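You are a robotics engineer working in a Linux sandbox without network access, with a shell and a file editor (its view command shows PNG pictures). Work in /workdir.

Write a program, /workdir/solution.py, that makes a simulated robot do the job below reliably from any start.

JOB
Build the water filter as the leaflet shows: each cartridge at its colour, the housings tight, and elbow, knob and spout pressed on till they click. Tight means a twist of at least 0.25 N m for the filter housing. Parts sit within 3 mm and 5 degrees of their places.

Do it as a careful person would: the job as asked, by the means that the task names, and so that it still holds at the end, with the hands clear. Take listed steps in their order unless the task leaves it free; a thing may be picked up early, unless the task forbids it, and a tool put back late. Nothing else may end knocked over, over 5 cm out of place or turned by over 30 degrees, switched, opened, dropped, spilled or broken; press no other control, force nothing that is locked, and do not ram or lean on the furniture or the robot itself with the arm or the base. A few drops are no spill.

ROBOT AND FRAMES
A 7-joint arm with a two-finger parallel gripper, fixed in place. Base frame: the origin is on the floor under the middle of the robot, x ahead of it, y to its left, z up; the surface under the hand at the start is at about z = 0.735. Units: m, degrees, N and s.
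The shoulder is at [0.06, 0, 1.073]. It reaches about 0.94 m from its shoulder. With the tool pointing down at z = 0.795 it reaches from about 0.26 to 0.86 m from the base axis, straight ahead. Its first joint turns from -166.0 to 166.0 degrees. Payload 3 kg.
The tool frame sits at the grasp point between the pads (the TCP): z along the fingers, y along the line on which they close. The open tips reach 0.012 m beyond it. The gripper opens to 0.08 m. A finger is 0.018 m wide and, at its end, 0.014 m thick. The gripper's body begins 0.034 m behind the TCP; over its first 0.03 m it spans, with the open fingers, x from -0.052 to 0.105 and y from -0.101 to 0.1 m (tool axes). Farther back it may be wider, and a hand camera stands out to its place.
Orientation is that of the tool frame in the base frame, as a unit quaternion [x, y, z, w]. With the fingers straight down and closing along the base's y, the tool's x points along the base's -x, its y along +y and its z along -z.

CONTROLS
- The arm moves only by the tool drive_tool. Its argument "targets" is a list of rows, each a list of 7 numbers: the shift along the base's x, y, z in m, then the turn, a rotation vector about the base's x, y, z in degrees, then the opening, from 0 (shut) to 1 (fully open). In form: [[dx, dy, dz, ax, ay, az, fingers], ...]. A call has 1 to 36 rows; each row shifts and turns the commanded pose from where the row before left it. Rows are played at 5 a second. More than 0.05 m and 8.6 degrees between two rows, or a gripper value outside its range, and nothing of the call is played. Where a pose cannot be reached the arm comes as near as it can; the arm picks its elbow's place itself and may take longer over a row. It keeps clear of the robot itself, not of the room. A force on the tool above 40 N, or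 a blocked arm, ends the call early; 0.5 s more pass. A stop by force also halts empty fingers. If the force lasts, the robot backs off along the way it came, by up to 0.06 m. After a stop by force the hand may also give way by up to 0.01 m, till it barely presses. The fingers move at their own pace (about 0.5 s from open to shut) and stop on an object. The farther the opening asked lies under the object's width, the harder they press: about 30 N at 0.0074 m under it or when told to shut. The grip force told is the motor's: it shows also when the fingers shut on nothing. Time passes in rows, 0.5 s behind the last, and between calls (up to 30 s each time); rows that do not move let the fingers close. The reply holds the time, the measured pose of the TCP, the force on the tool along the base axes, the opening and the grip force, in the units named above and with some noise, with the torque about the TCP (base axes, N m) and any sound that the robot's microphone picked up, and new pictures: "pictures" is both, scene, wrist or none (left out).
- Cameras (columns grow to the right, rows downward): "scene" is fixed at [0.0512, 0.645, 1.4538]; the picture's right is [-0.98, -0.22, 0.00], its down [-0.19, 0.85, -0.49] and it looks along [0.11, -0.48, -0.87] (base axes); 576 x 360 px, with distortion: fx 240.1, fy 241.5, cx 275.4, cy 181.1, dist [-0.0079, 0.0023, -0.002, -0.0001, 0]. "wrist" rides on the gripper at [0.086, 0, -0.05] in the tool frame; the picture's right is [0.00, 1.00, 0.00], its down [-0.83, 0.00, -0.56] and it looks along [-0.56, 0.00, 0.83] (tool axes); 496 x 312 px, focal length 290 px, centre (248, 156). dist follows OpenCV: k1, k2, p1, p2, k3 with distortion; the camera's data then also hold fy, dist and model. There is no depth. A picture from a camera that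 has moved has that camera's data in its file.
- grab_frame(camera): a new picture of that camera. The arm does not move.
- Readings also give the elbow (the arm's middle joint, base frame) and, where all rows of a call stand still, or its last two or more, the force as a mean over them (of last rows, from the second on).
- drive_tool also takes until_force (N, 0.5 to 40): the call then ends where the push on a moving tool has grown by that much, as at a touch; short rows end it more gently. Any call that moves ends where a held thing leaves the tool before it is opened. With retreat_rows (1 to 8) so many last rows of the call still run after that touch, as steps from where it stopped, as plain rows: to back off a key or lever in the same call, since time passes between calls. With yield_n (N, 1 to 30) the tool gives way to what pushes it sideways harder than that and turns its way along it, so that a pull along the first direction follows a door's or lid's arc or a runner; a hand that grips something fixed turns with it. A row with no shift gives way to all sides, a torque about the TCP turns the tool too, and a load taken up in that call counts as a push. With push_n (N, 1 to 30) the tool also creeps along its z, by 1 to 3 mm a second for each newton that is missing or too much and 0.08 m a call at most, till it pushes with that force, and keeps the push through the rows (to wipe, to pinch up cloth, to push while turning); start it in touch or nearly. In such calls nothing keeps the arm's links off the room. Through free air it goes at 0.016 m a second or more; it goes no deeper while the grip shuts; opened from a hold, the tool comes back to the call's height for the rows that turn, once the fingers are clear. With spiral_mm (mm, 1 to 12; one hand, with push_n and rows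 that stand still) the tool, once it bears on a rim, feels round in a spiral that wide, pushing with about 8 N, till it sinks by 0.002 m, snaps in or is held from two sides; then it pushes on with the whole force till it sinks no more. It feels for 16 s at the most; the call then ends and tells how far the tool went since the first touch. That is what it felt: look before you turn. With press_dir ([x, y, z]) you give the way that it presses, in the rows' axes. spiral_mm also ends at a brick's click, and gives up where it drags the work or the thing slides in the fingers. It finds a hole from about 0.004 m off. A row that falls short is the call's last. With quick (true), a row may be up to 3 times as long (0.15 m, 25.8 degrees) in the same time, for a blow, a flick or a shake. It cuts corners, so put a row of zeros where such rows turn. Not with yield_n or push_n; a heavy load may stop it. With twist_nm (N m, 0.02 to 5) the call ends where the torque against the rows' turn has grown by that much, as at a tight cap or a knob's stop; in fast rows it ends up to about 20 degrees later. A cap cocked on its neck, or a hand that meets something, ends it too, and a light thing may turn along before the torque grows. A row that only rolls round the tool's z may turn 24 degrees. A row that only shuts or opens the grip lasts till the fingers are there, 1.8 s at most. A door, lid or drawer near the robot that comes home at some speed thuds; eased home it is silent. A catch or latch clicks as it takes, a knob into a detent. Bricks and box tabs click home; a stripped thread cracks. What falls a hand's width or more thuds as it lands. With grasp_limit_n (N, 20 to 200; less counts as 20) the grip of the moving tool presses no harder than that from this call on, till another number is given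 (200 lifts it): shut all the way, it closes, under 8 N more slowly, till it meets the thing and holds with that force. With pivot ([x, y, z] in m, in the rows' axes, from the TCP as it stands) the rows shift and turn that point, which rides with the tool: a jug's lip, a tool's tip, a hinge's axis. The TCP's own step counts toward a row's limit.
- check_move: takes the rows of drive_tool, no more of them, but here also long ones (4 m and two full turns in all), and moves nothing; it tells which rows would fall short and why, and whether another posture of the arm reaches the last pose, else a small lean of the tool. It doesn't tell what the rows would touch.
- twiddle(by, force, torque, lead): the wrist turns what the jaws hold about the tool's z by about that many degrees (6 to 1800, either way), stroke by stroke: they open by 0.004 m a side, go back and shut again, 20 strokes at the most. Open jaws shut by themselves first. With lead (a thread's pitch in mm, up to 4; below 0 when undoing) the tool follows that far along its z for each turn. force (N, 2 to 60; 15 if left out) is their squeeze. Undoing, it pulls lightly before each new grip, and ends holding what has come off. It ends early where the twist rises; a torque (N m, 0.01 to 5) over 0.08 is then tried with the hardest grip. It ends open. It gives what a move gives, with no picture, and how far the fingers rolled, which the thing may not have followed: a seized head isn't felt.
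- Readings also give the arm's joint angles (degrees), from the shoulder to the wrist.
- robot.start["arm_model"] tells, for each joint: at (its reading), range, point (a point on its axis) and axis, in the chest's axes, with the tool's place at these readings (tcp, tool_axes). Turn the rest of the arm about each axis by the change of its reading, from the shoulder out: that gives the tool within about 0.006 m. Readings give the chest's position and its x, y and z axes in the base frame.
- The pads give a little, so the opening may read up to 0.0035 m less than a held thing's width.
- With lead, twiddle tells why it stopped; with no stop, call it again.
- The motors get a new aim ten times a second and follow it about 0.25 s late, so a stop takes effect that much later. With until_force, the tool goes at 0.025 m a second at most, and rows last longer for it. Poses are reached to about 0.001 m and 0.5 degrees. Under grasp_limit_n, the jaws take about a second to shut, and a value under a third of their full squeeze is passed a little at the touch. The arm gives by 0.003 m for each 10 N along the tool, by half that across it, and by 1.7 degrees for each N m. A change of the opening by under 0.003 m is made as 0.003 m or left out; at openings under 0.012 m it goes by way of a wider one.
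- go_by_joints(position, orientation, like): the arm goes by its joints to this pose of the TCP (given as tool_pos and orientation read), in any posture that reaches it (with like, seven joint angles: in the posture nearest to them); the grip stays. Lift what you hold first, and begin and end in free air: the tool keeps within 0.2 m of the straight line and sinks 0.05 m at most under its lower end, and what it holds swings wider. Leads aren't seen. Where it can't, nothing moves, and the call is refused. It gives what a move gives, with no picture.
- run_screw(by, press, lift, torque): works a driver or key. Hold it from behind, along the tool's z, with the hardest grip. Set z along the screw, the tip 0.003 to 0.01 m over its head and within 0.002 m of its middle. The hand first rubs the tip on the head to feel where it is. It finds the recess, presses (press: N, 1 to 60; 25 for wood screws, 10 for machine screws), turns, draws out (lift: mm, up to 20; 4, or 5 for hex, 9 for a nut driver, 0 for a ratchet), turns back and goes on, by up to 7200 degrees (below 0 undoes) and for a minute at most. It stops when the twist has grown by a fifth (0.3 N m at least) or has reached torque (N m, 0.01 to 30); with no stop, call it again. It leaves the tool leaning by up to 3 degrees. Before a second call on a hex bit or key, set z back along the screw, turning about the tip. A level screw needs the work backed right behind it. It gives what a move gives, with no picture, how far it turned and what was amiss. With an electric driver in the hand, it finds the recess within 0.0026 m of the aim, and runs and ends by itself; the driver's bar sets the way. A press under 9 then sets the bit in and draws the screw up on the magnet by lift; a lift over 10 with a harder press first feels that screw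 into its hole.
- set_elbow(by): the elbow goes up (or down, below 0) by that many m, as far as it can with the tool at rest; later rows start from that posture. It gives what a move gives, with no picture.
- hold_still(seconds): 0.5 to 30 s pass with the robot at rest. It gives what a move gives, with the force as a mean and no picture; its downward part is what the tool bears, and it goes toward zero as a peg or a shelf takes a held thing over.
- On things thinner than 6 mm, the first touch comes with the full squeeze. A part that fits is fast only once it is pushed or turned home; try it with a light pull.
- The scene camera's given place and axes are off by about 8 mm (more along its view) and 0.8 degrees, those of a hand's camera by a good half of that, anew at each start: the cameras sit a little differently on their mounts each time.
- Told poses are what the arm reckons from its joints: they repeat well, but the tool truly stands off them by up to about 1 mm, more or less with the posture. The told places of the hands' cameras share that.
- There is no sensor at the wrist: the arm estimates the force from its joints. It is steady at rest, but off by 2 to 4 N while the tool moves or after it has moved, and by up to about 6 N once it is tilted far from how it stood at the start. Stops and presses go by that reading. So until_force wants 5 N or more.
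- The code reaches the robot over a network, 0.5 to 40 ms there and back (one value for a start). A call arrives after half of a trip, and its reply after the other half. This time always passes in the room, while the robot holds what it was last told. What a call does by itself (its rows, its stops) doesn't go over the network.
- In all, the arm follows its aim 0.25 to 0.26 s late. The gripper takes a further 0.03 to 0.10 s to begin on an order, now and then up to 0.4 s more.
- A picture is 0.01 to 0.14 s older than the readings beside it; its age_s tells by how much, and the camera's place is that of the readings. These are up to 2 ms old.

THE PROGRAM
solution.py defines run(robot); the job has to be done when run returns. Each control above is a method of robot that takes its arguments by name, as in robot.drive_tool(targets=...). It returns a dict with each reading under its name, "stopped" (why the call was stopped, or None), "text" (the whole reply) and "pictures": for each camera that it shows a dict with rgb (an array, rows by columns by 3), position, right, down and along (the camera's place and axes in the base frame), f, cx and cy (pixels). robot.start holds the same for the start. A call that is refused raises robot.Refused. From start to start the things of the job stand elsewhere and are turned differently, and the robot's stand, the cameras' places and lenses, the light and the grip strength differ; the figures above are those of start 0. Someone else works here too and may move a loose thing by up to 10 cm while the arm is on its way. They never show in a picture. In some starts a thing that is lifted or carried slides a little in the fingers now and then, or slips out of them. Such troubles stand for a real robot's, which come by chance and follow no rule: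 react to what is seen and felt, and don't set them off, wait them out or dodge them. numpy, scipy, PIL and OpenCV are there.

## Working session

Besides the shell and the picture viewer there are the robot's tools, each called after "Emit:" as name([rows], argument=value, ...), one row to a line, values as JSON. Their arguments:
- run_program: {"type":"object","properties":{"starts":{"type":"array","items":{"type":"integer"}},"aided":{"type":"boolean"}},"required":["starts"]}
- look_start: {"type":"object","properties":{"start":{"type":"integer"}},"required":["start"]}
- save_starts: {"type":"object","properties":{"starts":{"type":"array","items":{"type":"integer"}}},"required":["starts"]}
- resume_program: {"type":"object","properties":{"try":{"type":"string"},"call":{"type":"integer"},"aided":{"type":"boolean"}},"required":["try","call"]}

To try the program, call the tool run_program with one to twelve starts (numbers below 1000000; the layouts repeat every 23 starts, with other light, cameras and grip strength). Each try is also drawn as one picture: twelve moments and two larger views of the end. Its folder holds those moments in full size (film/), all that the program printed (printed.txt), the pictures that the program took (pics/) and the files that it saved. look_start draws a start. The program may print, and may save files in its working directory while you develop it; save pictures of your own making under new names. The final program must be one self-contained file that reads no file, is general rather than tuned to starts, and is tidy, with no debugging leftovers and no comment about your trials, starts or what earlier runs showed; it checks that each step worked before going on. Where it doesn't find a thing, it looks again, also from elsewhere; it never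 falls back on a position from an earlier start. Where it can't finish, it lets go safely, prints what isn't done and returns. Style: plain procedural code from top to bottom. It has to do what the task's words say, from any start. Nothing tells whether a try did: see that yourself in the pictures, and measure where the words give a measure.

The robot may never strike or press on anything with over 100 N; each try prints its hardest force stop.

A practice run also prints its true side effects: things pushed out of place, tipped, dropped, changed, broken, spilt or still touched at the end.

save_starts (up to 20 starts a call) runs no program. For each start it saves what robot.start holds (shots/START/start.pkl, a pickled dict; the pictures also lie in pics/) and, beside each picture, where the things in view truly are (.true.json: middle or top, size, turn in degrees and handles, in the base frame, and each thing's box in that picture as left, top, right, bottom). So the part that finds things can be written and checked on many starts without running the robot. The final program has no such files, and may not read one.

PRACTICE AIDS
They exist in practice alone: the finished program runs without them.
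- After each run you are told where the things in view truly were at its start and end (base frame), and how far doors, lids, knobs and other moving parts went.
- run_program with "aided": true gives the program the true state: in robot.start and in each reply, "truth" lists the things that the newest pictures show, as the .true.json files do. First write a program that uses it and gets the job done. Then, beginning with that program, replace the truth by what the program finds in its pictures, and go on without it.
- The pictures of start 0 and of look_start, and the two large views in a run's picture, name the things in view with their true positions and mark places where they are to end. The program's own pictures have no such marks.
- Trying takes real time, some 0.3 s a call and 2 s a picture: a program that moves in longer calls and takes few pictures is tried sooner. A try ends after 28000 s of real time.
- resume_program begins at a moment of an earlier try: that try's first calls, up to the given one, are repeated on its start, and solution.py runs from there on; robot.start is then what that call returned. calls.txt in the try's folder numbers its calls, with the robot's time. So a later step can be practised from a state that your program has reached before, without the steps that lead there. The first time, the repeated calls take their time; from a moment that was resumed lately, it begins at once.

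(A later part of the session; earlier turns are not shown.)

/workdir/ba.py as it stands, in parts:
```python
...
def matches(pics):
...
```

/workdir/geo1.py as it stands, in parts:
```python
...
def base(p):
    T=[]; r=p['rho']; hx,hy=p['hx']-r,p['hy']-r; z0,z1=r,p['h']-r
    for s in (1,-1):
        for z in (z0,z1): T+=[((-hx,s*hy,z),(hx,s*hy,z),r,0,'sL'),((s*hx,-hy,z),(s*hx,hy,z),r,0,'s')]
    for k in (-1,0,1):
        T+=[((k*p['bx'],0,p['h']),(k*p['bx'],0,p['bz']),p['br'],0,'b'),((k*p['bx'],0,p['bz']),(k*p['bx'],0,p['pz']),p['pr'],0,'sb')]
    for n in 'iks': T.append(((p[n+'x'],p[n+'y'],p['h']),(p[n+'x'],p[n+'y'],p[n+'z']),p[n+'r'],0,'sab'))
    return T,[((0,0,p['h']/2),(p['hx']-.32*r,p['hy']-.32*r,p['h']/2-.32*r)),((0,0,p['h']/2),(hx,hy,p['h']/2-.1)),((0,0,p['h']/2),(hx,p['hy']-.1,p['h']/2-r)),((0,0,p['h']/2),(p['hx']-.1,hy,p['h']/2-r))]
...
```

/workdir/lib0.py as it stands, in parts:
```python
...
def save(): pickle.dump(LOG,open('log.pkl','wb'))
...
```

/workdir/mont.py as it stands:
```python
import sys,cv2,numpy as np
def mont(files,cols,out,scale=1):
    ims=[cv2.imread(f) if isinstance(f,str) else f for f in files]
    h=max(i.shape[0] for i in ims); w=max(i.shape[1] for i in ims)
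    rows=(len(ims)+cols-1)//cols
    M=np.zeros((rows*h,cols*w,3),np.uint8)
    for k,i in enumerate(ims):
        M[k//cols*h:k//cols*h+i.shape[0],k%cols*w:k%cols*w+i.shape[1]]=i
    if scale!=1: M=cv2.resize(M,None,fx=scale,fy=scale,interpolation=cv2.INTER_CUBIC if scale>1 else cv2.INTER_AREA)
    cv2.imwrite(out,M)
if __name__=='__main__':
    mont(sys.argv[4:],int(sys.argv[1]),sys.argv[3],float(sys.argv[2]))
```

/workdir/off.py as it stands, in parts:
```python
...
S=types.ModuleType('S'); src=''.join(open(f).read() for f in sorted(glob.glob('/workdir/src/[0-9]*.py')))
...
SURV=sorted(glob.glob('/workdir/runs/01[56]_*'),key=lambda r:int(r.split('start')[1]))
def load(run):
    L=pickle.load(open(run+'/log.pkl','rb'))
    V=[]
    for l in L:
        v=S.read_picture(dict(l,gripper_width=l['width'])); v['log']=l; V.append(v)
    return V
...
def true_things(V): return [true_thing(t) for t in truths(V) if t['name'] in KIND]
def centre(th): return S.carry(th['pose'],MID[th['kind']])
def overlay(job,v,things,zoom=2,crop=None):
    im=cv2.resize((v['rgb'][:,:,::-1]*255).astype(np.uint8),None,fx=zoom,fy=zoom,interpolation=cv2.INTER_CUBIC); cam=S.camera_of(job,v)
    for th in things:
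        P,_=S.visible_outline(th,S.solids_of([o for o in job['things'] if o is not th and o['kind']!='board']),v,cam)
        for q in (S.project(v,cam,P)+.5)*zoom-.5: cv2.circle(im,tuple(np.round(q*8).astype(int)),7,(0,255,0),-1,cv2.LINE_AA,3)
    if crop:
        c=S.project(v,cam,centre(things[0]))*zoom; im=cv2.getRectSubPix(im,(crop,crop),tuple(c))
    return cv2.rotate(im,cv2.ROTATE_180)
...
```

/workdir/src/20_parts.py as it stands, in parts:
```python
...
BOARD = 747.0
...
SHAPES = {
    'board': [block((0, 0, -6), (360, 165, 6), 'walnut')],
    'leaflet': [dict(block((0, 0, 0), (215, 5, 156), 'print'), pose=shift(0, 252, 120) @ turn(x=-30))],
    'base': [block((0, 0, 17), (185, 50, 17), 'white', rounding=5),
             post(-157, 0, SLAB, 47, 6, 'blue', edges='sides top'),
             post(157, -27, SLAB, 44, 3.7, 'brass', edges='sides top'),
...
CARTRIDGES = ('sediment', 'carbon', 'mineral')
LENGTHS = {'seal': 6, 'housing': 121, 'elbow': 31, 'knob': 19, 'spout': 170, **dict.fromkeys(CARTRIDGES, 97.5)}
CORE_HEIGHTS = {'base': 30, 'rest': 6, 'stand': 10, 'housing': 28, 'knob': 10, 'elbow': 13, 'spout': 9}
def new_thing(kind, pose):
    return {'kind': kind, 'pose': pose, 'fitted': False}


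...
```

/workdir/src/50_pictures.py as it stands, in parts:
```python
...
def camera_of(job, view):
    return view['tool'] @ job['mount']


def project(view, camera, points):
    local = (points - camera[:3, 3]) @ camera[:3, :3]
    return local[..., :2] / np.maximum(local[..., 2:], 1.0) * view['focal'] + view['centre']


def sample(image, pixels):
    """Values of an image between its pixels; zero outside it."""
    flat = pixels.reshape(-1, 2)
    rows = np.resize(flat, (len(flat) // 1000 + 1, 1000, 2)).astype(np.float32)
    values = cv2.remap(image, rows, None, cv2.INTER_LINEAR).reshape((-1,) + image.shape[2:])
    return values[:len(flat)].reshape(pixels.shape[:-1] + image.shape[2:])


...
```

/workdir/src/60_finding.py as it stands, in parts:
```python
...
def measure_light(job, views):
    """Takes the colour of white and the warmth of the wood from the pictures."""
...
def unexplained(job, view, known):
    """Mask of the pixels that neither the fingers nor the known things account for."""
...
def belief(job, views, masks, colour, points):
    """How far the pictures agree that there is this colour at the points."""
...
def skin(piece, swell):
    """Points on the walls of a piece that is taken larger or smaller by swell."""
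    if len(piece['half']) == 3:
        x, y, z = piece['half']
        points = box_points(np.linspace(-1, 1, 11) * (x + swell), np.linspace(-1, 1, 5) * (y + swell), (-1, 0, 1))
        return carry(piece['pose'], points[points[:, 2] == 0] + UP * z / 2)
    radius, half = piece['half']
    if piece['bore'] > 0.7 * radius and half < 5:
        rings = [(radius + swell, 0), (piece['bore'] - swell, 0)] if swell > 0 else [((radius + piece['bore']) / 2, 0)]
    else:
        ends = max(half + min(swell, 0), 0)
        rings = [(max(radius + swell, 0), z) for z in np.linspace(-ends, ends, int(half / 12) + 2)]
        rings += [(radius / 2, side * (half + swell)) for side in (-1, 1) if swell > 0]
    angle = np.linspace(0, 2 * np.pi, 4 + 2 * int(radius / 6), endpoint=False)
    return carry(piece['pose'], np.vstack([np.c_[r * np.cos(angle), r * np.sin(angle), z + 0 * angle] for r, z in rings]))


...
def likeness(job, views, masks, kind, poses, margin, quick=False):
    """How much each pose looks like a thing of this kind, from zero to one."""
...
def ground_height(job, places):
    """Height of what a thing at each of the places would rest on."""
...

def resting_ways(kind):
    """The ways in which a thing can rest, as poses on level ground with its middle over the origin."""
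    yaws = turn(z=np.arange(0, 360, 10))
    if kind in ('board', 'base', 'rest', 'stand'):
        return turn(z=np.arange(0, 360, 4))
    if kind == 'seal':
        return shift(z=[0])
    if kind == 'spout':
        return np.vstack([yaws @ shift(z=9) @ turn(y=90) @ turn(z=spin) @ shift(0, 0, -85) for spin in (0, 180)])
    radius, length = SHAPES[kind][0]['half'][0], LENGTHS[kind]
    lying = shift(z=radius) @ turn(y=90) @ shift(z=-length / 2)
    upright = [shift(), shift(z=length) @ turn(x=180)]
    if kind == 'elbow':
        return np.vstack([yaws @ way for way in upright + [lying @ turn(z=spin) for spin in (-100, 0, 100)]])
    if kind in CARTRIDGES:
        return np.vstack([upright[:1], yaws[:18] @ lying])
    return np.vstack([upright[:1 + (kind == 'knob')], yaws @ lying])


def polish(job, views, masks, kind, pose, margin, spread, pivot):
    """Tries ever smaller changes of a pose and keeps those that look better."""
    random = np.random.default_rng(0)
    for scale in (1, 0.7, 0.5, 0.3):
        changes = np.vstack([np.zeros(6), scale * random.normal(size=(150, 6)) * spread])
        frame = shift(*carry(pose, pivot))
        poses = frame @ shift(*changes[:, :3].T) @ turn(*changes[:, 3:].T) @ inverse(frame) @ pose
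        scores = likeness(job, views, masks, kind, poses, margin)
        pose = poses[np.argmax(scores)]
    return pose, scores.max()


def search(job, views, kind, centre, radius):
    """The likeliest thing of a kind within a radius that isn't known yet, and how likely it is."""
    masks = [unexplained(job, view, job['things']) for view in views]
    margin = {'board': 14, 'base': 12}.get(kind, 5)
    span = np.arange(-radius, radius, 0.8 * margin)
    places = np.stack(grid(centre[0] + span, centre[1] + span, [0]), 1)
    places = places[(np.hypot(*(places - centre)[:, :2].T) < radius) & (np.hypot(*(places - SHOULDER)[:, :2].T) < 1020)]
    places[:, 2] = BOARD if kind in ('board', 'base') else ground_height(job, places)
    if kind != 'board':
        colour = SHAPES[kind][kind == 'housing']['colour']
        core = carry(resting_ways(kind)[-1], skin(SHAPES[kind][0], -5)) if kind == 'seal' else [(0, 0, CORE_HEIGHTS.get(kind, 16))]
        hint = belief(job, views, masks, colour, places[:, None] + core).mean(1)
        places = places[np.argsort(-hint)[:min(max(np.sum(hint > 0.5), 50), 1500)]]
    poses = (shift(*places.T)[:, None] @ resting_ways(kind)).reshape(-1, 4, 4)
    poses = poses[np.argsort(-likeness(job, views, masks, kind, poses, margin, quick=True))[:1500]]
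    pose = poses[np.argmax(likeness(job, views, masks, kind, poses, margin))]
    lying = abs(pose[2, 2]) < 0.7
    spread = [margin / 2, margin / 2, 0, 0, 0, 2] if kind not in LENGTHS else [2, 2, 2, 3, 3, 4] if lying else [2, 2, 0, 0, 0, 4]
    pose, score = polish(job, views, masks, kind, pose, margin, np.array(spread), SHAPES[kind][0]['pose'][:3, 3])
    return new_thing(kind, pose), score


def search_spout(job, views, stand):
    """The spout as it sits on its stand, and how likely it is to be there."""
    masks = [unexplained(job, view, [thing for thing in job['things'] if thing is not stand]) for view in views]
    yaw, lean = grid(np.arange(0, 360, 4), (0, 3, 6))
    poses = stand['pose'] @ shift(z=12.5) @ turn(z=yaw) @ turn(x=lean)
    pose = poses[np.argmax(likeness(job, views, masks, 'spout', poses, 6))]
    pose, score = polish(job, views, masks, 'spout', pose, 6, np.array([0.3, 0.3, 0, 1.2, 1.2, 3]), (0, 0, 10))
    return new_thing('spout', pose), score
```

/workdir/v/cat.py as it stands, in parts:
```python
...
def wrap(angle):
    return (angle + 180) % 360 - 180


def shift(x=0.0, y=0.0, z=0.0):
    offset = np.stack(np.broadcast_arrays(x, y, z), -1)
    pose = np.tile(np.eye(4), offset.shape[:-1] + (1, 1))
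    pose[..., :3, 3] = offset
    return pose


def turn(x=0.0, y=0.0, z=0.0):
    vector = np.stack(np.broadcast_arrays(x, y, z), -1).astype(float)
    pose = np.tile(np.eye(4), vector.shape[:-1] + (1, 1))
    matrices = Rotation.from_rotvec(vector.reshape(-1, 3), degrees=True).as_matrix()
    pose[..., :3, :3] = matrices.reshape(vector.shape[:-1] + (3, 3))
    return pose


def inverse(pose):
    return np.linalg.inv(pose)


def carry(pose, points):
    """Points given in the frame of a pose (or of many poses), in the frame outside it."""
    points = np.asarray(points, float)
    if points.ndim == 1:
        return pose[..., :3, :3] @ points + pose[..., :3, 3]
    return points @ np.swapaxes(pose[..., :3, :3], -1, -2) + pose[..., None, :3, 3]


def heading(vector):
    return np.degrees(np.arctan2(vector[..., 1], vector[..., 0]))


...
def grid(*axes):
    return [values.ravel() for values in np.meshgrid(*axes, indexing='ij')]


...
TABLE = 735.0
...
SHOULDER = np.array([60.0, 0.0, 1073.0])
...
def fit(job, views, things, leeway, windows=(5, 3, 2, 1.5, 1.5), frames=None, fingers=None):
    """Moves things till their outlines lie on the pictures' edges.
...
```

View /workdir/v/a.png

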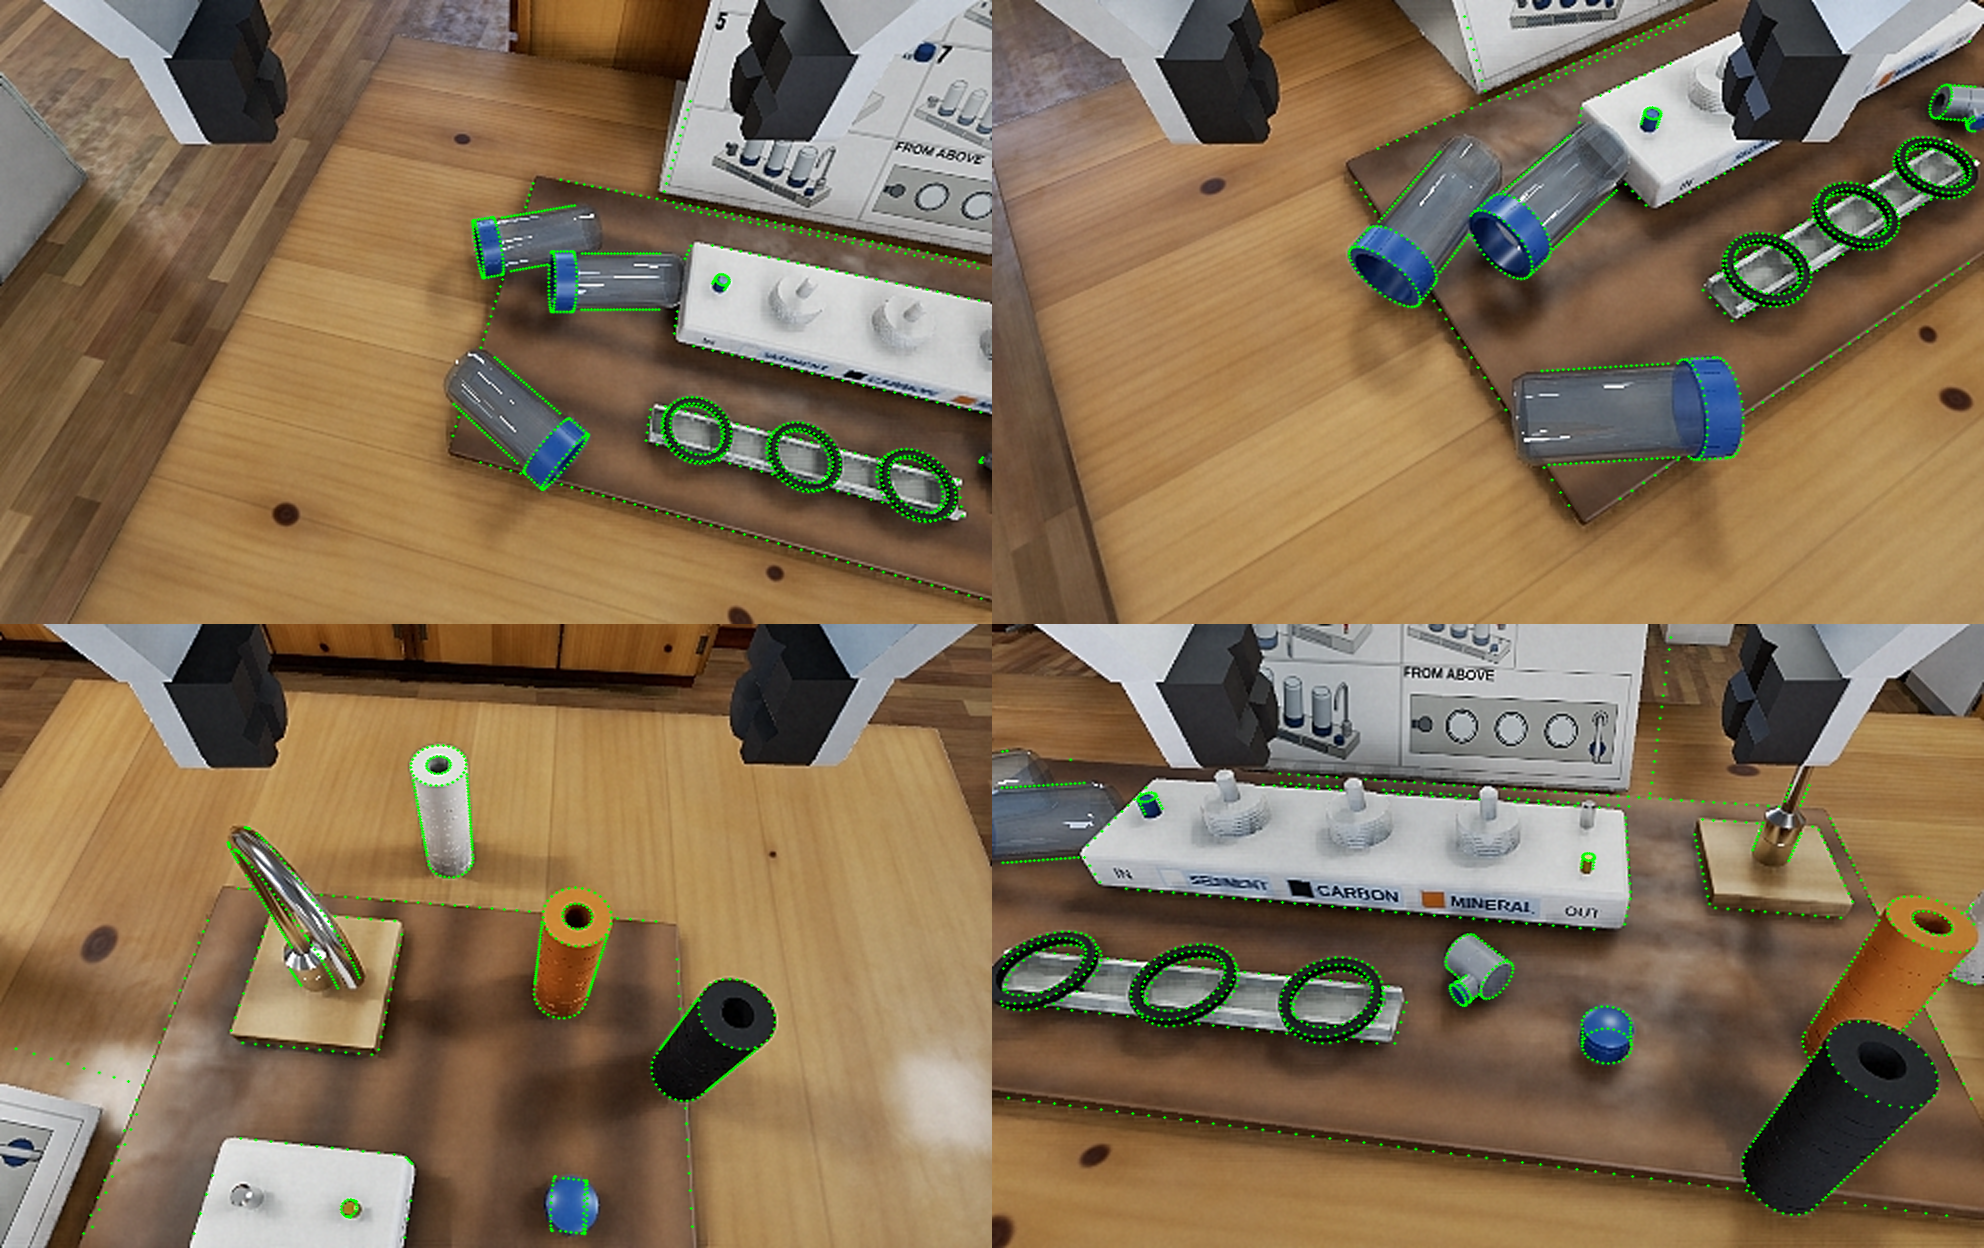

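```bash
cd /workdir; python3 - <<'E'
s=open('src/60_finding.py').read()
a=s.index('def resting_ways'); b=s.index('def polish')
s=s[:a]+'''def resting_ways(kind):
    """The ways in which a thing can rest, likeliest first, each as poses on level ground around the origin."""
    yaws = turn(z=np.arange(0, 360, 10))
    if kind not in LENGTHS:
        return [turn(z=np.arange(0, 360, 4))]
    if kind == 'seal':
        return [shift(z=[0])]
    if kind == 'spout':
        return [yaws @ shift(z=9) @ turn(y=90) @ turn(z=spin) @ shift(0, 0, -85) for spin in (0, 180)]
    radius, length = SHAPES[kind][0]['half'][0], LENGTHS[kind]
    lying = yaws @ shift(z=radius) @ turn(y=90) @ shift(z=-length / 2)
    if kind == 'elbow':
        return [yaws, *[lying @ turn(z=spin) for spin in (-100, 100, 0)], yaws @ shift(z=length) @ turn(x=180)]
    return [yaws[:1], lying[:18] if kind in CARTRIDGES else lying]


def upright(thing):
    return abs(thing['pose'][2, 2]) > np.cos(np.radians(2))


def refit(job, views, thing, windows=(4, 3, 2, 1.5)):
    """Fits a thing's pose to the pictures and tells how well its outline matches."""
    level = upright(thing) and thing['kind'] != 'spout'
    return fit(job, views, [thing], [4, 4, 0.5, 0.02, 0.02, 5] if level else [4, 4, 4, 4, 4, 6], windows)[0]


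'''+s[b:]
a=s.index('def search(')
s=s[:a]+'''def search(job, views, kind, centre, radius):
    """The likeliest thing of a kind within a radius that isn't known yet, with a score up to two."""
    masks = [unexplained(job, view, job['things']) for view in views]
    margin = {'board': 14, 'base': 10}.get(kind, 5)
    span = np.arange(-radius, radius, 0.8 * margin)
    places = np.stack(grid(centre[0] + span, centre[1] + span, [0]), 1)
    places = places[(np.hypot(*(places - centre)[:, :2].T) < radius) & (np.hypot(*(places - SHOULDER)[:, :2].T) < 1020)]
    places[:, 2] = BOARD if kind in ('board', 'base') else ground_height(job, places)
    if kind != 'board':
        core = skin(SHAPES[kind][0], -5) if kind == 'seal' else [(0, 0, CORE_HEIGHTS.get(kind, 16))]
        hint = belief(job, views, masks, SHAPES[kind][kind == 'housing']['colour'], places[:, None] + core).mean(1)
        places = places[np.argsort(-hint)[:np.clip(np.sum(hint > 0.5), 50, 1500)]]
    found = []
    for ways in resting_ways(kind):
        poses = (shift(*places.T)[:, None] @ ways).reshape(-1, 4, 4)
        poses = poses[np.argsort(-likeness(job, views, masks, kind, poses, margin, quick=True))[:800]]
        pose = poses[np.argmax(likeness(job, views, masks, kind, poses, margin))]
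        spread = [2, 2, 2, 3, 3, 4] if abs(pose[2, 2]) < 0.7 else [margin / 2, margin / 2, 0, 0, 0, 3]
        thing = new_thing(kind, polish(job, views, masks, kind, pose, margin, spread, SHAPES[kind][0]['pose'][:3, 3]))
        thing['score'] = refit(job, views, thing) + likeness(job, views, masks, kind, thing['pose'][None], margin)[0]
        found.append(thing)
    return max(found, key=lambda thing: thing['score'] + 0.05 * (thing is found[0]))


def search_spout(job, views, stand):
    """The spout as it sits on its stand."""
    masks = [unexplained(job, view, [thing for thing in job['things'] if thing is not stand]) for view in views]
    yaw, lean = grid(np.arange(0, 360, 4), (0, 3, 6))
    poses = stand['pose'] @ shift(z=12.5) @ turn(z=yaw) @ turn(x=lean)
    pose = poses[np.argmax(likeness(job, views, masks, 'spout', poses, 6))]
    thing = new_thing('spout', polish(job, views, masks, 'spout', pose, 6, [0.3, 0.3, 0, 1.2, 1.2, 3], (0, 0, 10)))
    edges = fit(job, views, [thing], [0.3, 0.3, 0.2, 2, 2, 3], (3, 2, 1.5))[0]
    thing['score'] = edges + likeness(job, views, masks, 'spout', thing['pose'][None], 6)[0]
    return thing


'''
s=s.replace("    return pose, scores.max()\n","    return pose\n").replace("""        scores = likeness(job, views, masks, kind, poses, margin)
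        pose = poses[np.argmax(scores)]
""","""        pose = poses[np.argmax(likeness(job, views, masks, kind, poses, margin))]
""")
open('src/60_finding.py','w').write(s)
s=open('src/20_parts.py').read()
s=s.replace("(215, 5, 156)","(225, 6, 156)").replace("shift(0, 252, 120)","shift(0, 255, 120)").replace(", 'fitted': False}",", 'score': 0.0}")
open('src/20_parts.py','w').write(s)
E
cat > t_find.py <<'E'
from off import *
import sys
def err(th,T):
    c=centre(th); t=min([t for t in T if t['kind']==th['kind']],key=lambda t:np.linalg.norm(centre(t)-c)); return c-centre(t),t
def go(run):
    V=load(run); T=true_things(V); job={'mount':S.CAMERA_MOUNT,'things':[]}; t0=time.time()
    S.measure_light(job,V[:3]); base=S.search(job,V[:3],'base',np.array([500,100,0]),700)
    e,t=err(base,T); out=[f"{run[-7:]} w{job['warmth']:.2f} coarse {base['score']:.2f} {e} {S.wrap(S.heading(base['pose'][:,0])-S.heading(t['pose'][:,0])):.1f}"]
    S.measure_light(job,V); base=S.search(job,V,'base',base['pose'][:3,3],50); job['things'].append(base)
    fingers=dict(V[0],rgb=np.median([v['rgb'] for v in V],0).astype(np.float32))
    q=S.fit(job,V,[base],[10,10,5,.02,.02,3],(12,9,7,5,3,2,1.5),fingers=fingers)
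    out.append(f"base {q[0]:.2f} {err(base,T)[0]}")
    c=base['pose'][:3,3]
    for kind in ('board','stand','rest','seal','seal','seal','housing','housing','housing','carbon','mineral','sediment','knob','elbow','spout'):
        if kind=='spout': th=S.search_spout(job,V,[t for t in job['things'] if t['kind']=='stand'][0])
        else: th=S.search(job,V,kind,c,130 if kind=='board' else 620)
        job['things'].append(th)
        if kind=='board':
            if S.carry(S.inverse(th['pose']),S.SHOULDER)[1]>0: th['pose']=th['pose']@S.turn(z=180)
            job['things'].append(S.new_thing('leaflet',th['pose']))
        e,t=err(th,T); bad=np.linalg.norm(e)>3 or th['score']<1.1 or abs(abs(th['pose'][2,2])-abs(t['pose'][2,2]))>.1
        out.append(f"{'**' if bad else ''}{kind[:3]} {th['score']:.2f} {np.linalg.norm(e):.1f}"+(f" {e}" if bad else '')+(f" y{S.wrap(S.heading(th['pose'][:,0])-S.heading(t['pose'][:,0])):.1f}" if kind in('elbow','spout') and th['pose'][2,2]>.9 else '')+(f" {th['pose'][2,:3]}" if kind=='elbow' and th['pose'][2,2]<.9 else ''))
    ghosts=[S.search(job,V,k,c,620)['score'] for k in ('housing','sediment','elbow','seal')] if 'g' in sys.argv else []
    print('|'.join(out),np.array(ghosts),round(time.time()-t0),flush=True)
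    pickle.dump(job['things'],open(run+'/things.pkl','wb')); np.save(run+'/mount2.npy',job['mount'])
    return job,V
if __name__=='__main__':
    for run in SURV:
        if len(sys.argv)>2 and run.split('start')[1] not in sys.argv[1:]: continue
        job,V=go(run)
    mont([overlay(job,V[k],job['things']) for k in (2,3,9,11)],2,'v/a.png')
E
python3 t_find.py g
```

```text
_start0 w0.71 coarse 1.20 [6.23 2.25 0.08] 0.8|base 0.91 [ 0.04 -0.35  0.28]|**boa 1.30 4.4 [-3.72 -1.11  2.1 ]|sta 1.43 1.3|res 1.25 0.5|sea 1.74 0.7|sea 1.73 1.0|sea 1.76 0.8|hou 1.34 1.3|hou 1.43 1.2|hou 1.30 1.3|car 1.53 0.9|min 1.50 0.8|sed 1.38 0.3|kno 1.54 0.9|elb 1.37 1.0 y-0.2|spo 1.19 2.3 y2.5 [0.61 0.64 0.82 0.51] 22
_start1 w0.70 coarse 1.20 [ 3.55 -5.42 -0.12] -0.2|base 0.90 [ 0.73 -1.34 -0.19]|boa 1.38 2.6|sta 1.54 2.0|res 1.30 2.4|sea 1.71 1.9|sea 1.71 1.8|sea 1.70 1.5|hou 1.39 2.0|hou 1.32 1.6|hou 1.35 3.0|car 1.40 1.6|min 1.25 1.5|sed 1.40 2.0|kno 1.57 2.0|elb 1.37 1.4 [0.05 1.   0.  ]|**spo 1.20 3.0 [ 0.12 -1.23 -2.78] y-0.8 [0.72 0.76 0.81 0.13] 21
_start2 w0.65 coarse 1.01 [-6.07 -3.45 -0.33] 0.7|base 0.88 [-1.03  0.68  0.01]|boa 1.49 2.9|sta 1.50 1.7|res 1.31 2.4|sea 1.76 1.3|sea 1.79 1.0|sea 1.76 0.8|hou 1.38 1.2|hou 1.29 1.6|hou 1.36 1.1|car 1.47 1.1|min 1.36 0.9|sed 1.46 1.4|kno 1.56 1.3|elb 1.39 1.0 y0.2|**spo 1.13 3.1 [ 0.86  0.75 -2.85] y-0.1 [0.89 1.07 0.59 0.1 ] 20
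_start3 w0.63 coarse 0.86 [ 8.23 -0.31  0.08] 3.2|base 0.92 [-0.03  0.14  1.22]|boa 1.45 1.9|sta 1.32 2.5|res 1.42 1.5|sea 1.68 1.0|sea 1.66 1.0|sea 1.66 1.1|hou 1.43 0.7|hou 1.42 0.6|hou 1.32 0.4|car 1.48 0.8|min 1.37 0.5|sed 1.40 0.5|kno 1.54 0.8|elb 1.37 0.4 y-0.7|**spo 0.99 5.3 [ 4.47 -2.32 -1.55] y-4.1 [0.57 0.78 0.71 0.36] 23
_start4 w0.68 coarse 0.96 [-3.7   1.92  0.22] 5.0|base 0.92 [-0.29 -0.36  0.69]|**boa 1.13 21.1 [ 15.63 -14.13  -1.83]|sta 1.45 1.5|res 1.30 1.8|sea 1.73 1.0|sea 1.70 0.9|sea 1.64 1.0|hou 1.26 1.7|hou 1.32 1.7|hou 1.43 0.5|car 1.47 0.5|min 1.45 0.3|sed 1.41 0.7|kno 1.56 0.8|elb 1.40 1.0 y-0.7|**spo 1.04 3.8 [ 2.71  1.77 -1.9 ] y-3.9 [ 0.86  0.89  0.84 -0.  ] 20
_start9 w0.70 coarse 1.03 [-2.99  8.58 -0.09] 3.2|base 0.91 [-0.34  0.32  0.37]|**boa 1.48 3.5 [ 1.3   1.26 -2.98]|**sta 1.43 3.2 [ 2.09  1.72 -1.66]|res 1.33 2.6|sea 1.71 1.2|sea 1.69 1.2|sea 1.74 1.0|hou 1.35 1.6|hou 1.33 1.1|hou 1.38 2.0|car 1.49 1.0|min 1.49 0.3|sed 1.51 0.6|kno 1.56 1.3|elb 1.38 0.5 y-0.4|**spo 1.11 4.4 [ 2.18  1.86 -3.37] y-2.1 [0.72 0.64 0.96 0.16] 21
start10 w0.67 coarse 1.06 [ 6.76  2.41 -0.07] 0.8|base 0.90 [ 0.25 -0.76  2.12]|boa 1.38 2.5|**sta 0.87 317.0 [-302.4   -94.42  -11.67]|res 1.40 0.8|sea 1.60 0.9|sea 1.61 0.8|sea 1.57 1.3|hou 1.32 1.0|hou 1.25 1.0|**hou 1.33 6.8 [ 2.41  3.73 -5.2 ]|car 1.41 1.2|min 1.36 1.4|sed 1.48 1.4|kno 1.55 1.2|elb 1.40 1.5 [0.05 1.   0.07]|**spo 0.22 251.8 [-242.94  -64.85  -13.45] y-138.8 [0.79 0.56 0.69 0.07] 24
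start11 w0.77 coarse 1.28 [-1.45 -4.44 -0.4 ] -0.1|base 0.92 [-0.56  0.15  0.2 ]|boa 1.27 2.7|sta 1.50 1.0|res 1.20 1.9|sea 1.76 0.8|sea 1.70 0.7|sea 1.76 0.5|hou 1.35 2.8|hou 1.27 1.1|hou 1.24 1.3|car 1.42 0.5|min 1.40 0.3|sed 1.37 1.0|kno 1.59 0.8|elb 1.39 0.8 [ 0.05  1.   -0.  ]|**spo 1.07 5.7 [ 2.66  4.74 -1.74] y-7.4 [0.87 0.79 1.   0.13] 23
start13 w0.69 coarse 1.46 [-2.34  4.41 -0.42] 0.5|base 0.90 [-0.02  1.13  1.21]|**boa 1.39 3.5 [ 0.92  3.08 -1.42]|**sta 0.83 467.6 [-462.74   66.42  -11.41]|res 1.43 1.7|sea 1.79 2.0|sea 1.74 1.3|sea 1.76 1.1|hou 1.26 1.3|**hou 1.36 3.2 [-0.    3.02 -1.05]|hou 1.28 1.7|car 1.36 0.6|min 1.23 1.7|sed 1.51 1.7|kno 1.53 1.8|elb 1.38 1.4 y-0.3|**spo 0.37 468.9 [-464.06   65.52  -14.02] y8.8 [0.84 1.   0.96 0.19] 20
start14 w0.62 coarse 0.82 [-0.76  0.14  0.03] 3.5|base 0.89 [0.07 0.36 0.47]|**boa 1.47 3.2 [ 1.39  1.91 -2.18]|**sta 0.75 474.4 [-468.7    72.58  -11.7 ]|res 1.39 2.4|sea 1.77 0.3|sea 1.82 0.9|sea 1.82 1.0|hou 1.34 1.1|hou 1.39 1.2|hou 1.38 0.4|car 1.53 0.6|min 1.50 0.5|sed 1.49 0.8|kno 1.50 0.8|elb 1.42 0.9 y-1.0|**spo 0.35 446.5 [-432.14  111.52  -13.72] y-100.5 [0.68 0.82 0.89 0.14] 25
start15 w0.74 coarse 1.19 [ 0.76 -4.32  0.37] 0.5|base 0.92 [-0.72  0.44  0.61]|boa 1.32 2.8|sta 1.30 3.0|res 1.37 1.7|sea 1.68 1.0|sea 1.72 0.8|sea 1.63 0.7|hou 1.46 0.3|hou 1.40 1.1|hou 1.40 0.6|car 1.49 1.0|min 1.47 0.4|sed 1.47 0.8|kno 1.55 0.4|elb 1.50 0.9 [ 0.01  1.   -0.01]|**spo 1.11 4.0 [ 1.61  1.13 -3.5 ] y-1.2 [0.9  0.89 0.94 0.32] 24
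start18 w0.72 coarse 0.98 [7.94 1.26 0.09] -1.2|base 0.92 [ 1.02 -0.08  0.29]|boa 1.35 2.5|**sta 0.78 379.7 [ -19.11 -379.02  -11.98]|res 1.38 1.7|sea 1.73 1.3|sea 1.75 1.1|sea 1.75 0.7|hou 1.40 1.0|hou 1.41 1.2|hou 1.35 1.2|car 1.53 0.4|min 1.50 0.5|sed 1.50 1.0|kno 1.55 0.8|elb 1.53 1.1 [0.01 1.   0.02]|**spo 0.38 410.7 [  -6.02 -410.35  -16.75] y46.0 [0.78 1.04 0.86 0.13] 24
start20 w0.69 coarse 1.01 [ 8.09  1.64 -0.26] 0.7|base 0.89 [1.03 1.05 0.36]|**boa 1.42 4.5 [ 3.    1.45 -2.96]|**sta 1.38 4.2 [ 3.61  1.13 -1.83]|**res 1.26 3.5 [ 1.74  0.49 -3.02]|sea 1.74 1.8|sea 1.74 1.4|sea 1.74 1.4|hou 1.31 0.9|hou 1.32 2.2|hou 1.30 2.0|car 1.44 1.1|min 1.45 1.2|sed 1.46 1.3|kno 1.54 1.7|elb 1.53 1.2 [0.   1.   0.01]|**spo 1.10 5.7 [ 4.41  1.45 -3.35] y-0.9 [0.38 0.73 0.92 0.38] 20
```

```bash
cd /workdir
python3 - <<'E'
s=open('src/60_finding.py').read()
s=s.replace('''    level = upright(thing) and thing['kind'] != 'spout'
    return fit(job, views, [thing], [4, 4, 0.5, 0.02, 0.02, 5] if level else [4, 4, 4, 4, 4, 6], windows)[0]
''','''    level = upright(thing) and thing['kind'] != 'spout'
    height = 0.3 if thing['kind'] in LENGTHS else 0.01
    return fit(job, views, [thing], [4, 4, height, 0.01, 0.01, 5] if level else [4, 4, 4, 4, 4, 6], windows)[0]
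''')
s=s.replace("""    if kind != 'board':
        core =""","""    if kind == 'stand':
        places = places[places[:, 2] > TABLE]
    if kind != 'board':
        core =""")
s=s.replace("""        thing['score'] = refit(job, views, thing) + likeness(job, views, masks, kind, thing['pose'][None], margin)[0]
""","""        edges = refit(job, views, thing, (margin, 0.7 * margin, 3, 2, 1.5))
        thing['score'] = edges * likeness(job, views, masks, kind, thing['pose'][None], margin)[0]
""").replace("thing['score'] = edges + likeness","thing['score'] = edges * likeness").replace("thing['score'] + 0.05 * (thing is found[0])","thing['score'] + 0.03 * (thing is found[0])").replace(", with a score up to two.",", with a score up to one.")
s=s.replace("np.linspace(-1, 1, 11) * (x + swell), np.linspace(-1, 1, 5) * (y + swell)","np.linspace(-1, 1, 9) * (x + swell), np.linspace(-1, 1, 7) * (y + swell)")
open('src/60_finding.py','w').write(s)
s=open('t_find.py').read()
s=s.replace("th['score']<1.1","th['score']<.3").replace("np.linalg.norm(e)>3 ","np.linalg.norm(e)>3.5 ")
s=s.replace("    ghosts=","""    th=[t for t in job['things'] if t['kind'] in ('base','seal','knob')+S.CARTRIDGES and S.upright(t)]
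    S.fit(job,V,th,[4,4,.3,.01,.01,3],(3,2,1.5),fingers=fingers); E=np.array([err(t,T)[0] for t in th]); out.append(f'joint {E.mean(0)} {E.std(0)}')
    ghosts=""")
open('t_find.py','w').write(s)
E
python3 t_find.py g | cut -c1-420
cat > t1.py <<'E'
from off import *
ims=[]
for run in SURV:
    V=load(run); job={'mount':np.load(run+'/mount2.npy')}; b=pickle.load(open(run+'/things.pkl','rb'))[0]
    z,x=np.meshgrid(np.arange(34,0,-.8),np.arange(-185,185,.8),indexing='ij'); v=V[11]
    ims.append((S.sample(v['rgb'],S.project(v,S.camera_of(job,v),S.carry(b['pose'],np.stack([x,0*x-50,z],-1).reshape(-1,3))).reshape(*x.shape,2))*255).astype(np.uint8)[:,:,::-1])
mont(ims,2,'v/a.png')
E
python3 t1.py
```

```text
_start0 w0.71 coarse 0.38 [ 3.71 -0.82  0.  ] -0.8|base 0.91 [ 0.04 -0.35  0.28]|boa 0.44 1.4|sta 0.45 0.7|res 0.43 0.5|sea 0.76 0.6|sea 0.76 1.0|sea 0.77 0.8|hou 0.42 0.7|hou 0.47 1.2|hou 0.36 1.4|car 0.54 0.9|min 0.53 0.8|sed 0.43 0.3|kno 0.56 0.9|elb 0.41 1.0 y-0.2|spo 0.33 3.1 y2.6|joint [ 0.24 -0.56 -0.1 ] [0.31 0.23 0.28] [0.15 0.16 0.18 0.03] 23
_start1 w0.70 coarse 0.34 [ 3.42 -5.55 -0.  ] -0.2|base 0.90 [ 0.73 -1.33 -0.19]|boa 0.41 1.7|sta 0.55 1.8|res 0.42 1.8|sea 0.74 1.7|sea 0.73 1.7|sea 0.74 1.3|hou 0.46 2.0|hou 0.39 1.6|hou 0.41 3.0|car 0.44 1.6|min 0.36 1.3|sed 0.45 2.0|kno 0.58 1.9|elb 0.43 1.3 [0.05 1.   0.01]|**spo 0.27 2.5 [-0.04 -1.71 -1.76] y-3.4|joint [ 0.01 -1.38 -0.3 ] [0.59 0.32 0.3 ] [0.11 0.1  0.17 0.02] 24
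_start2 w0.65 coarse 0.24 [-6.45 -5.64 -0.  ] -0.2|base 0.88 [-1.03  0.68  0.02]|boa 0.43 2.3|sta 0.55 1.3|res 0.40 1.8|sea 0.78 1.1|sea 0.77 0.6|sea 0.79 1.2|hou 0.45 1.1|hou 0.41 1.5|hou 0.43 1.1|car 0.51 1.0|min 0.43 0.9|sed 0.50 1.4|kno 0.58 1.2|elb 0.45 1.1 y0.1|spo 0.31 2.6 y-2.0|joint [-0.61  0.72  0.02] [0.35 0.22 0.29] [0.15 0.2  0.07 0.  ] 23
_start3 w0.63 coarse 0.30 [ 0.88 -0.13  0.  ] 0.2|base 0.92 [-0.03  0.14  1.21]|boa 0.44 0.4|sta 0.47 1.3|res 0.55 0.4|sea 0.72 0.6|sea 0.72 0.6|sea 0.72 0.6|hou 0.49 0.8|hou 0.47 0.6|hou 0.38 0.5|car 0.51 0.8|min 0.45 0.5|sed 0.45 0.5|kno 0.58 0.8|elb 0.43 0.6 y-0.6|**spo 0.26 4.2 [ 3.37 -2.43 -0.5 ] y-2.7|joint [-0.07 -0.16  0.16] [0.35 0.29 0.63] [0.08 0.17 0.12 0.08] 25
_start4 w0.68 coarse 0.34 [-10.68  -0.02  -0.  ] 0.2|base 0.91 [-0.29 -0.36  0.7 ]|boa 0.33 1.7|sta 0.56 0.9|res 0.45 0.5|sea 0.77 0.6|sea 0.74 0.7|sea 0.69 0.7|hou 0.50 0.5|hou 0.39 1.7|hou 0.42 1.7|car 0.50 0.6|min 0.49 0.5|sed 0.45 0.6|kno 0.58 0.8|elb 0.46 1.1 y-0.6|**spo 0.29 2.8 [ 1.76  1.33 -1.65] y-2.7|joint [-0.15 -0.33  0.07] [0.16 0.31 0.57] [0.12 0.22 0.14 0.  ] 24
_start9 w0.70 coarse 0.32 [-5.84  4.16  0.  ] 0.5|base 0.91 [-0.34  0.32  0.37]|boa 0.34 1.5|sta 0.57 1.8|res 0.46 1.1|sea 0.74 1.0|sea 0.76 0.9|sea 0.75 0.7|hou 0.44 0.6|hou 0.42 1.1|hou 0.41 2.0|car 0.54 1.0|min 0.51 0.3|sed 0.52 0.6|kno 0.58 1.0|elb 0.43 0.4 y0.0|spo 0.33 2.9 y-2.2|joint [-0.15  0.65 -0.24] [0.25 0.22 0.39] [0.09 0.11 0.15 0.  ] 20
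start10 w0.67 coarse 0.26 [ 4.38 -0.25  0.  ] -0.8|base 0.91 [ 0.25 -0.76  2.1 ]|boa 0.42 2.2|sta 0.47 2.4|res 0.53 0.7|sea 0.63 0.8|sea 0.65 0.7|sea 0.63 1.1|hou 0.39 1.1|hou 0.41 1.0|**hou 0.42 6.9 [ 2.42  3.79 -5.24]|car 0.49 1.2|min 0.43 1.5|sed 0.51 1.3|kno 0.59 1.3|elb 0.48 1.5 [0.06 1.   0.07]|spo 0.31 2.6 y-1.5|joint [ 0.34 -0.81  0.31] [0.29 0.36 0.98] [0.14 0.07 0.12 0.  ] 25
start11 w0.77 coarse 0.40 [-1.74 -4.67 -0.  ] -0.1|base 0.92 [-0.57  0.15  0.21]|boa 0.39 2.8|sta 0.57 0.7|res 0.41 1.0|sea 0.78 0.8|sea 0.74 0.7|sea 0.77 0.5|hou 0.41 2.7|hou 0.37 1.1|hou 0.35 1.3|car 0.46 0.6|min 0.45 0.3|sed 0.42 1.0|kno 0.60 0.8|elb 0.44 0.8 [ 0.04  1.   -0.01]|**spo 0.28 5.5 [ 2.31  4.74 -1.4 ] y-7.4|joint [-0.15  0.33  0.18] [0.25 0.35 0.2 ] [0.12 0.13 0.24 0.  ] 25
start13 w0.69 coarse 0.48 [-2.62  4.18 -0.  ] 0.5|base 0.90 [-0.03  1.12  1.23]|**boa 0.42 3.6 [ 1.19  3.36 -0.  ]|sta 0.56 2.4|res 0.52 1.0|sea 0.81 2.0|sea 0.76 1.2|sea 0.78 1.0|hou 0.40 1.3|hou 0.45 3.4|hou 0.37 1.7|car 0.40 0.7|**min 0.26 1.7 [0.64 1.56 0.3 ]|sed 0.53 1.6|kno 0.56 1.8|elb 0.43 1.4 y-0.3|spo 0.36 3.2 y-1.9|joint [0.11 1.24 0.32] [0.23 0.5  0.57] [0.15 0.22 0.26 0.02] 22
start14 w0.62 coarse 0.28 [-6.08  1.38  0.  ] 0.1|base 0.89 [0.07 0.36 0.47]|**boa 0.45 3.7 [1.61 3.28 0.  ]|sta 0.56 2.3|res 0.49 1.0|sea 0.79 0.3|sea 0.79 0.9|sea 0.82 1.0|hou 0.42 0.8|hou 0.44 1.1|hou 0.43 0.9|car 0.53 0.7|min 0.51 0.6|sed 0.50 0.8|kno 0.55 0.6|elb 0.47 1.0 y-0.8|**spo 0.30 3.7 [ 3.49 -0.2  -1.35] y3.7|joint [0.27 0.46 0.23] [0.29 0.32 0.27] [0.07 0.14 0.14 0.  ] 26
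start15 w0.74 coarse 0.35 [ 0.92 -4.15  0.  ] 0.5|base 0.92 [-0.73  0.44  0.62]|boa 0.36 2.0|sta 0.44 1.0|res 0.48 0.9|sea 0.73 0.9|sea 0.76 0.6|sea 0.73 0.3|hou 0.49 0.3|hou 0.47 1.1|hou 0.44 0.6|car 0.52 0.9|min 0.50 0.4|sed 0.50 0.8|kno 0.57 0.6|elb 0.54 0.9 [ 0.02  1.   -0.  ]|**spo 0.28 2.0 [ 0.39  0.47 -1.87] y-4.2|joint [-0.12  0.37  0.21] [0.4  0.26 0.4 ] [0.14 0.17 0.19 0.02] 25
start18 w0.72 coarse 0.27 [ 7.06  1.23 -0.  ] -1.5|base 0.92 [ 1.02 -0.08  0.28]|boa 0.40 2.1|sta 0.49 1.1|res 0.50 0.6|sea 0.76 1.1|sea 0.78 1.3|sea 0.78 0.4|hou 0.44 1.1|hou 0.48 1.2|hou 0.37 1.2|car 0.54 0.3|min 0.51 0.4|sed 0.52 0.9|kno 0.58 0.6|elb 0.58 1.1 [0.01 1.   0.02]|spo 0.31 2.8 y0.7|joint [ 0.45 -0.29  0.03] [0.39 0.32 0.31] [0.16 0.2  0.14 0.  ] 27
start20 w0.69 coarse 0.24 [ 5.66 -0.85 -0.  ] -0.7|base 0.89 [1.03 1.05 0.36]|**boa 0.30 4.4 [ 3.66  2.41 -0.  ]|sta 0.56 2.6|res 0.36 1.3|sea 0.77 1.6|sea 0.77 0.9|sea 0.77 1.2|hou 0.41 2.1|hou 0.42 0.9|hou 0.41 2.1|car 0.50 0.9|min 0.51 1.3|sed 0.48 1.4|kno 0.57 1.2|elb 0.58 1.2 [0.01 1.   0.01]|**spo 0.32 3.6 [ 2.82  1.24 -1.82] y-1.7|joint [ 1.04  0.51 -0.09] [0.2  0.32 0.61] [ 0.03  0.1   0.18 -0.02] 22
```

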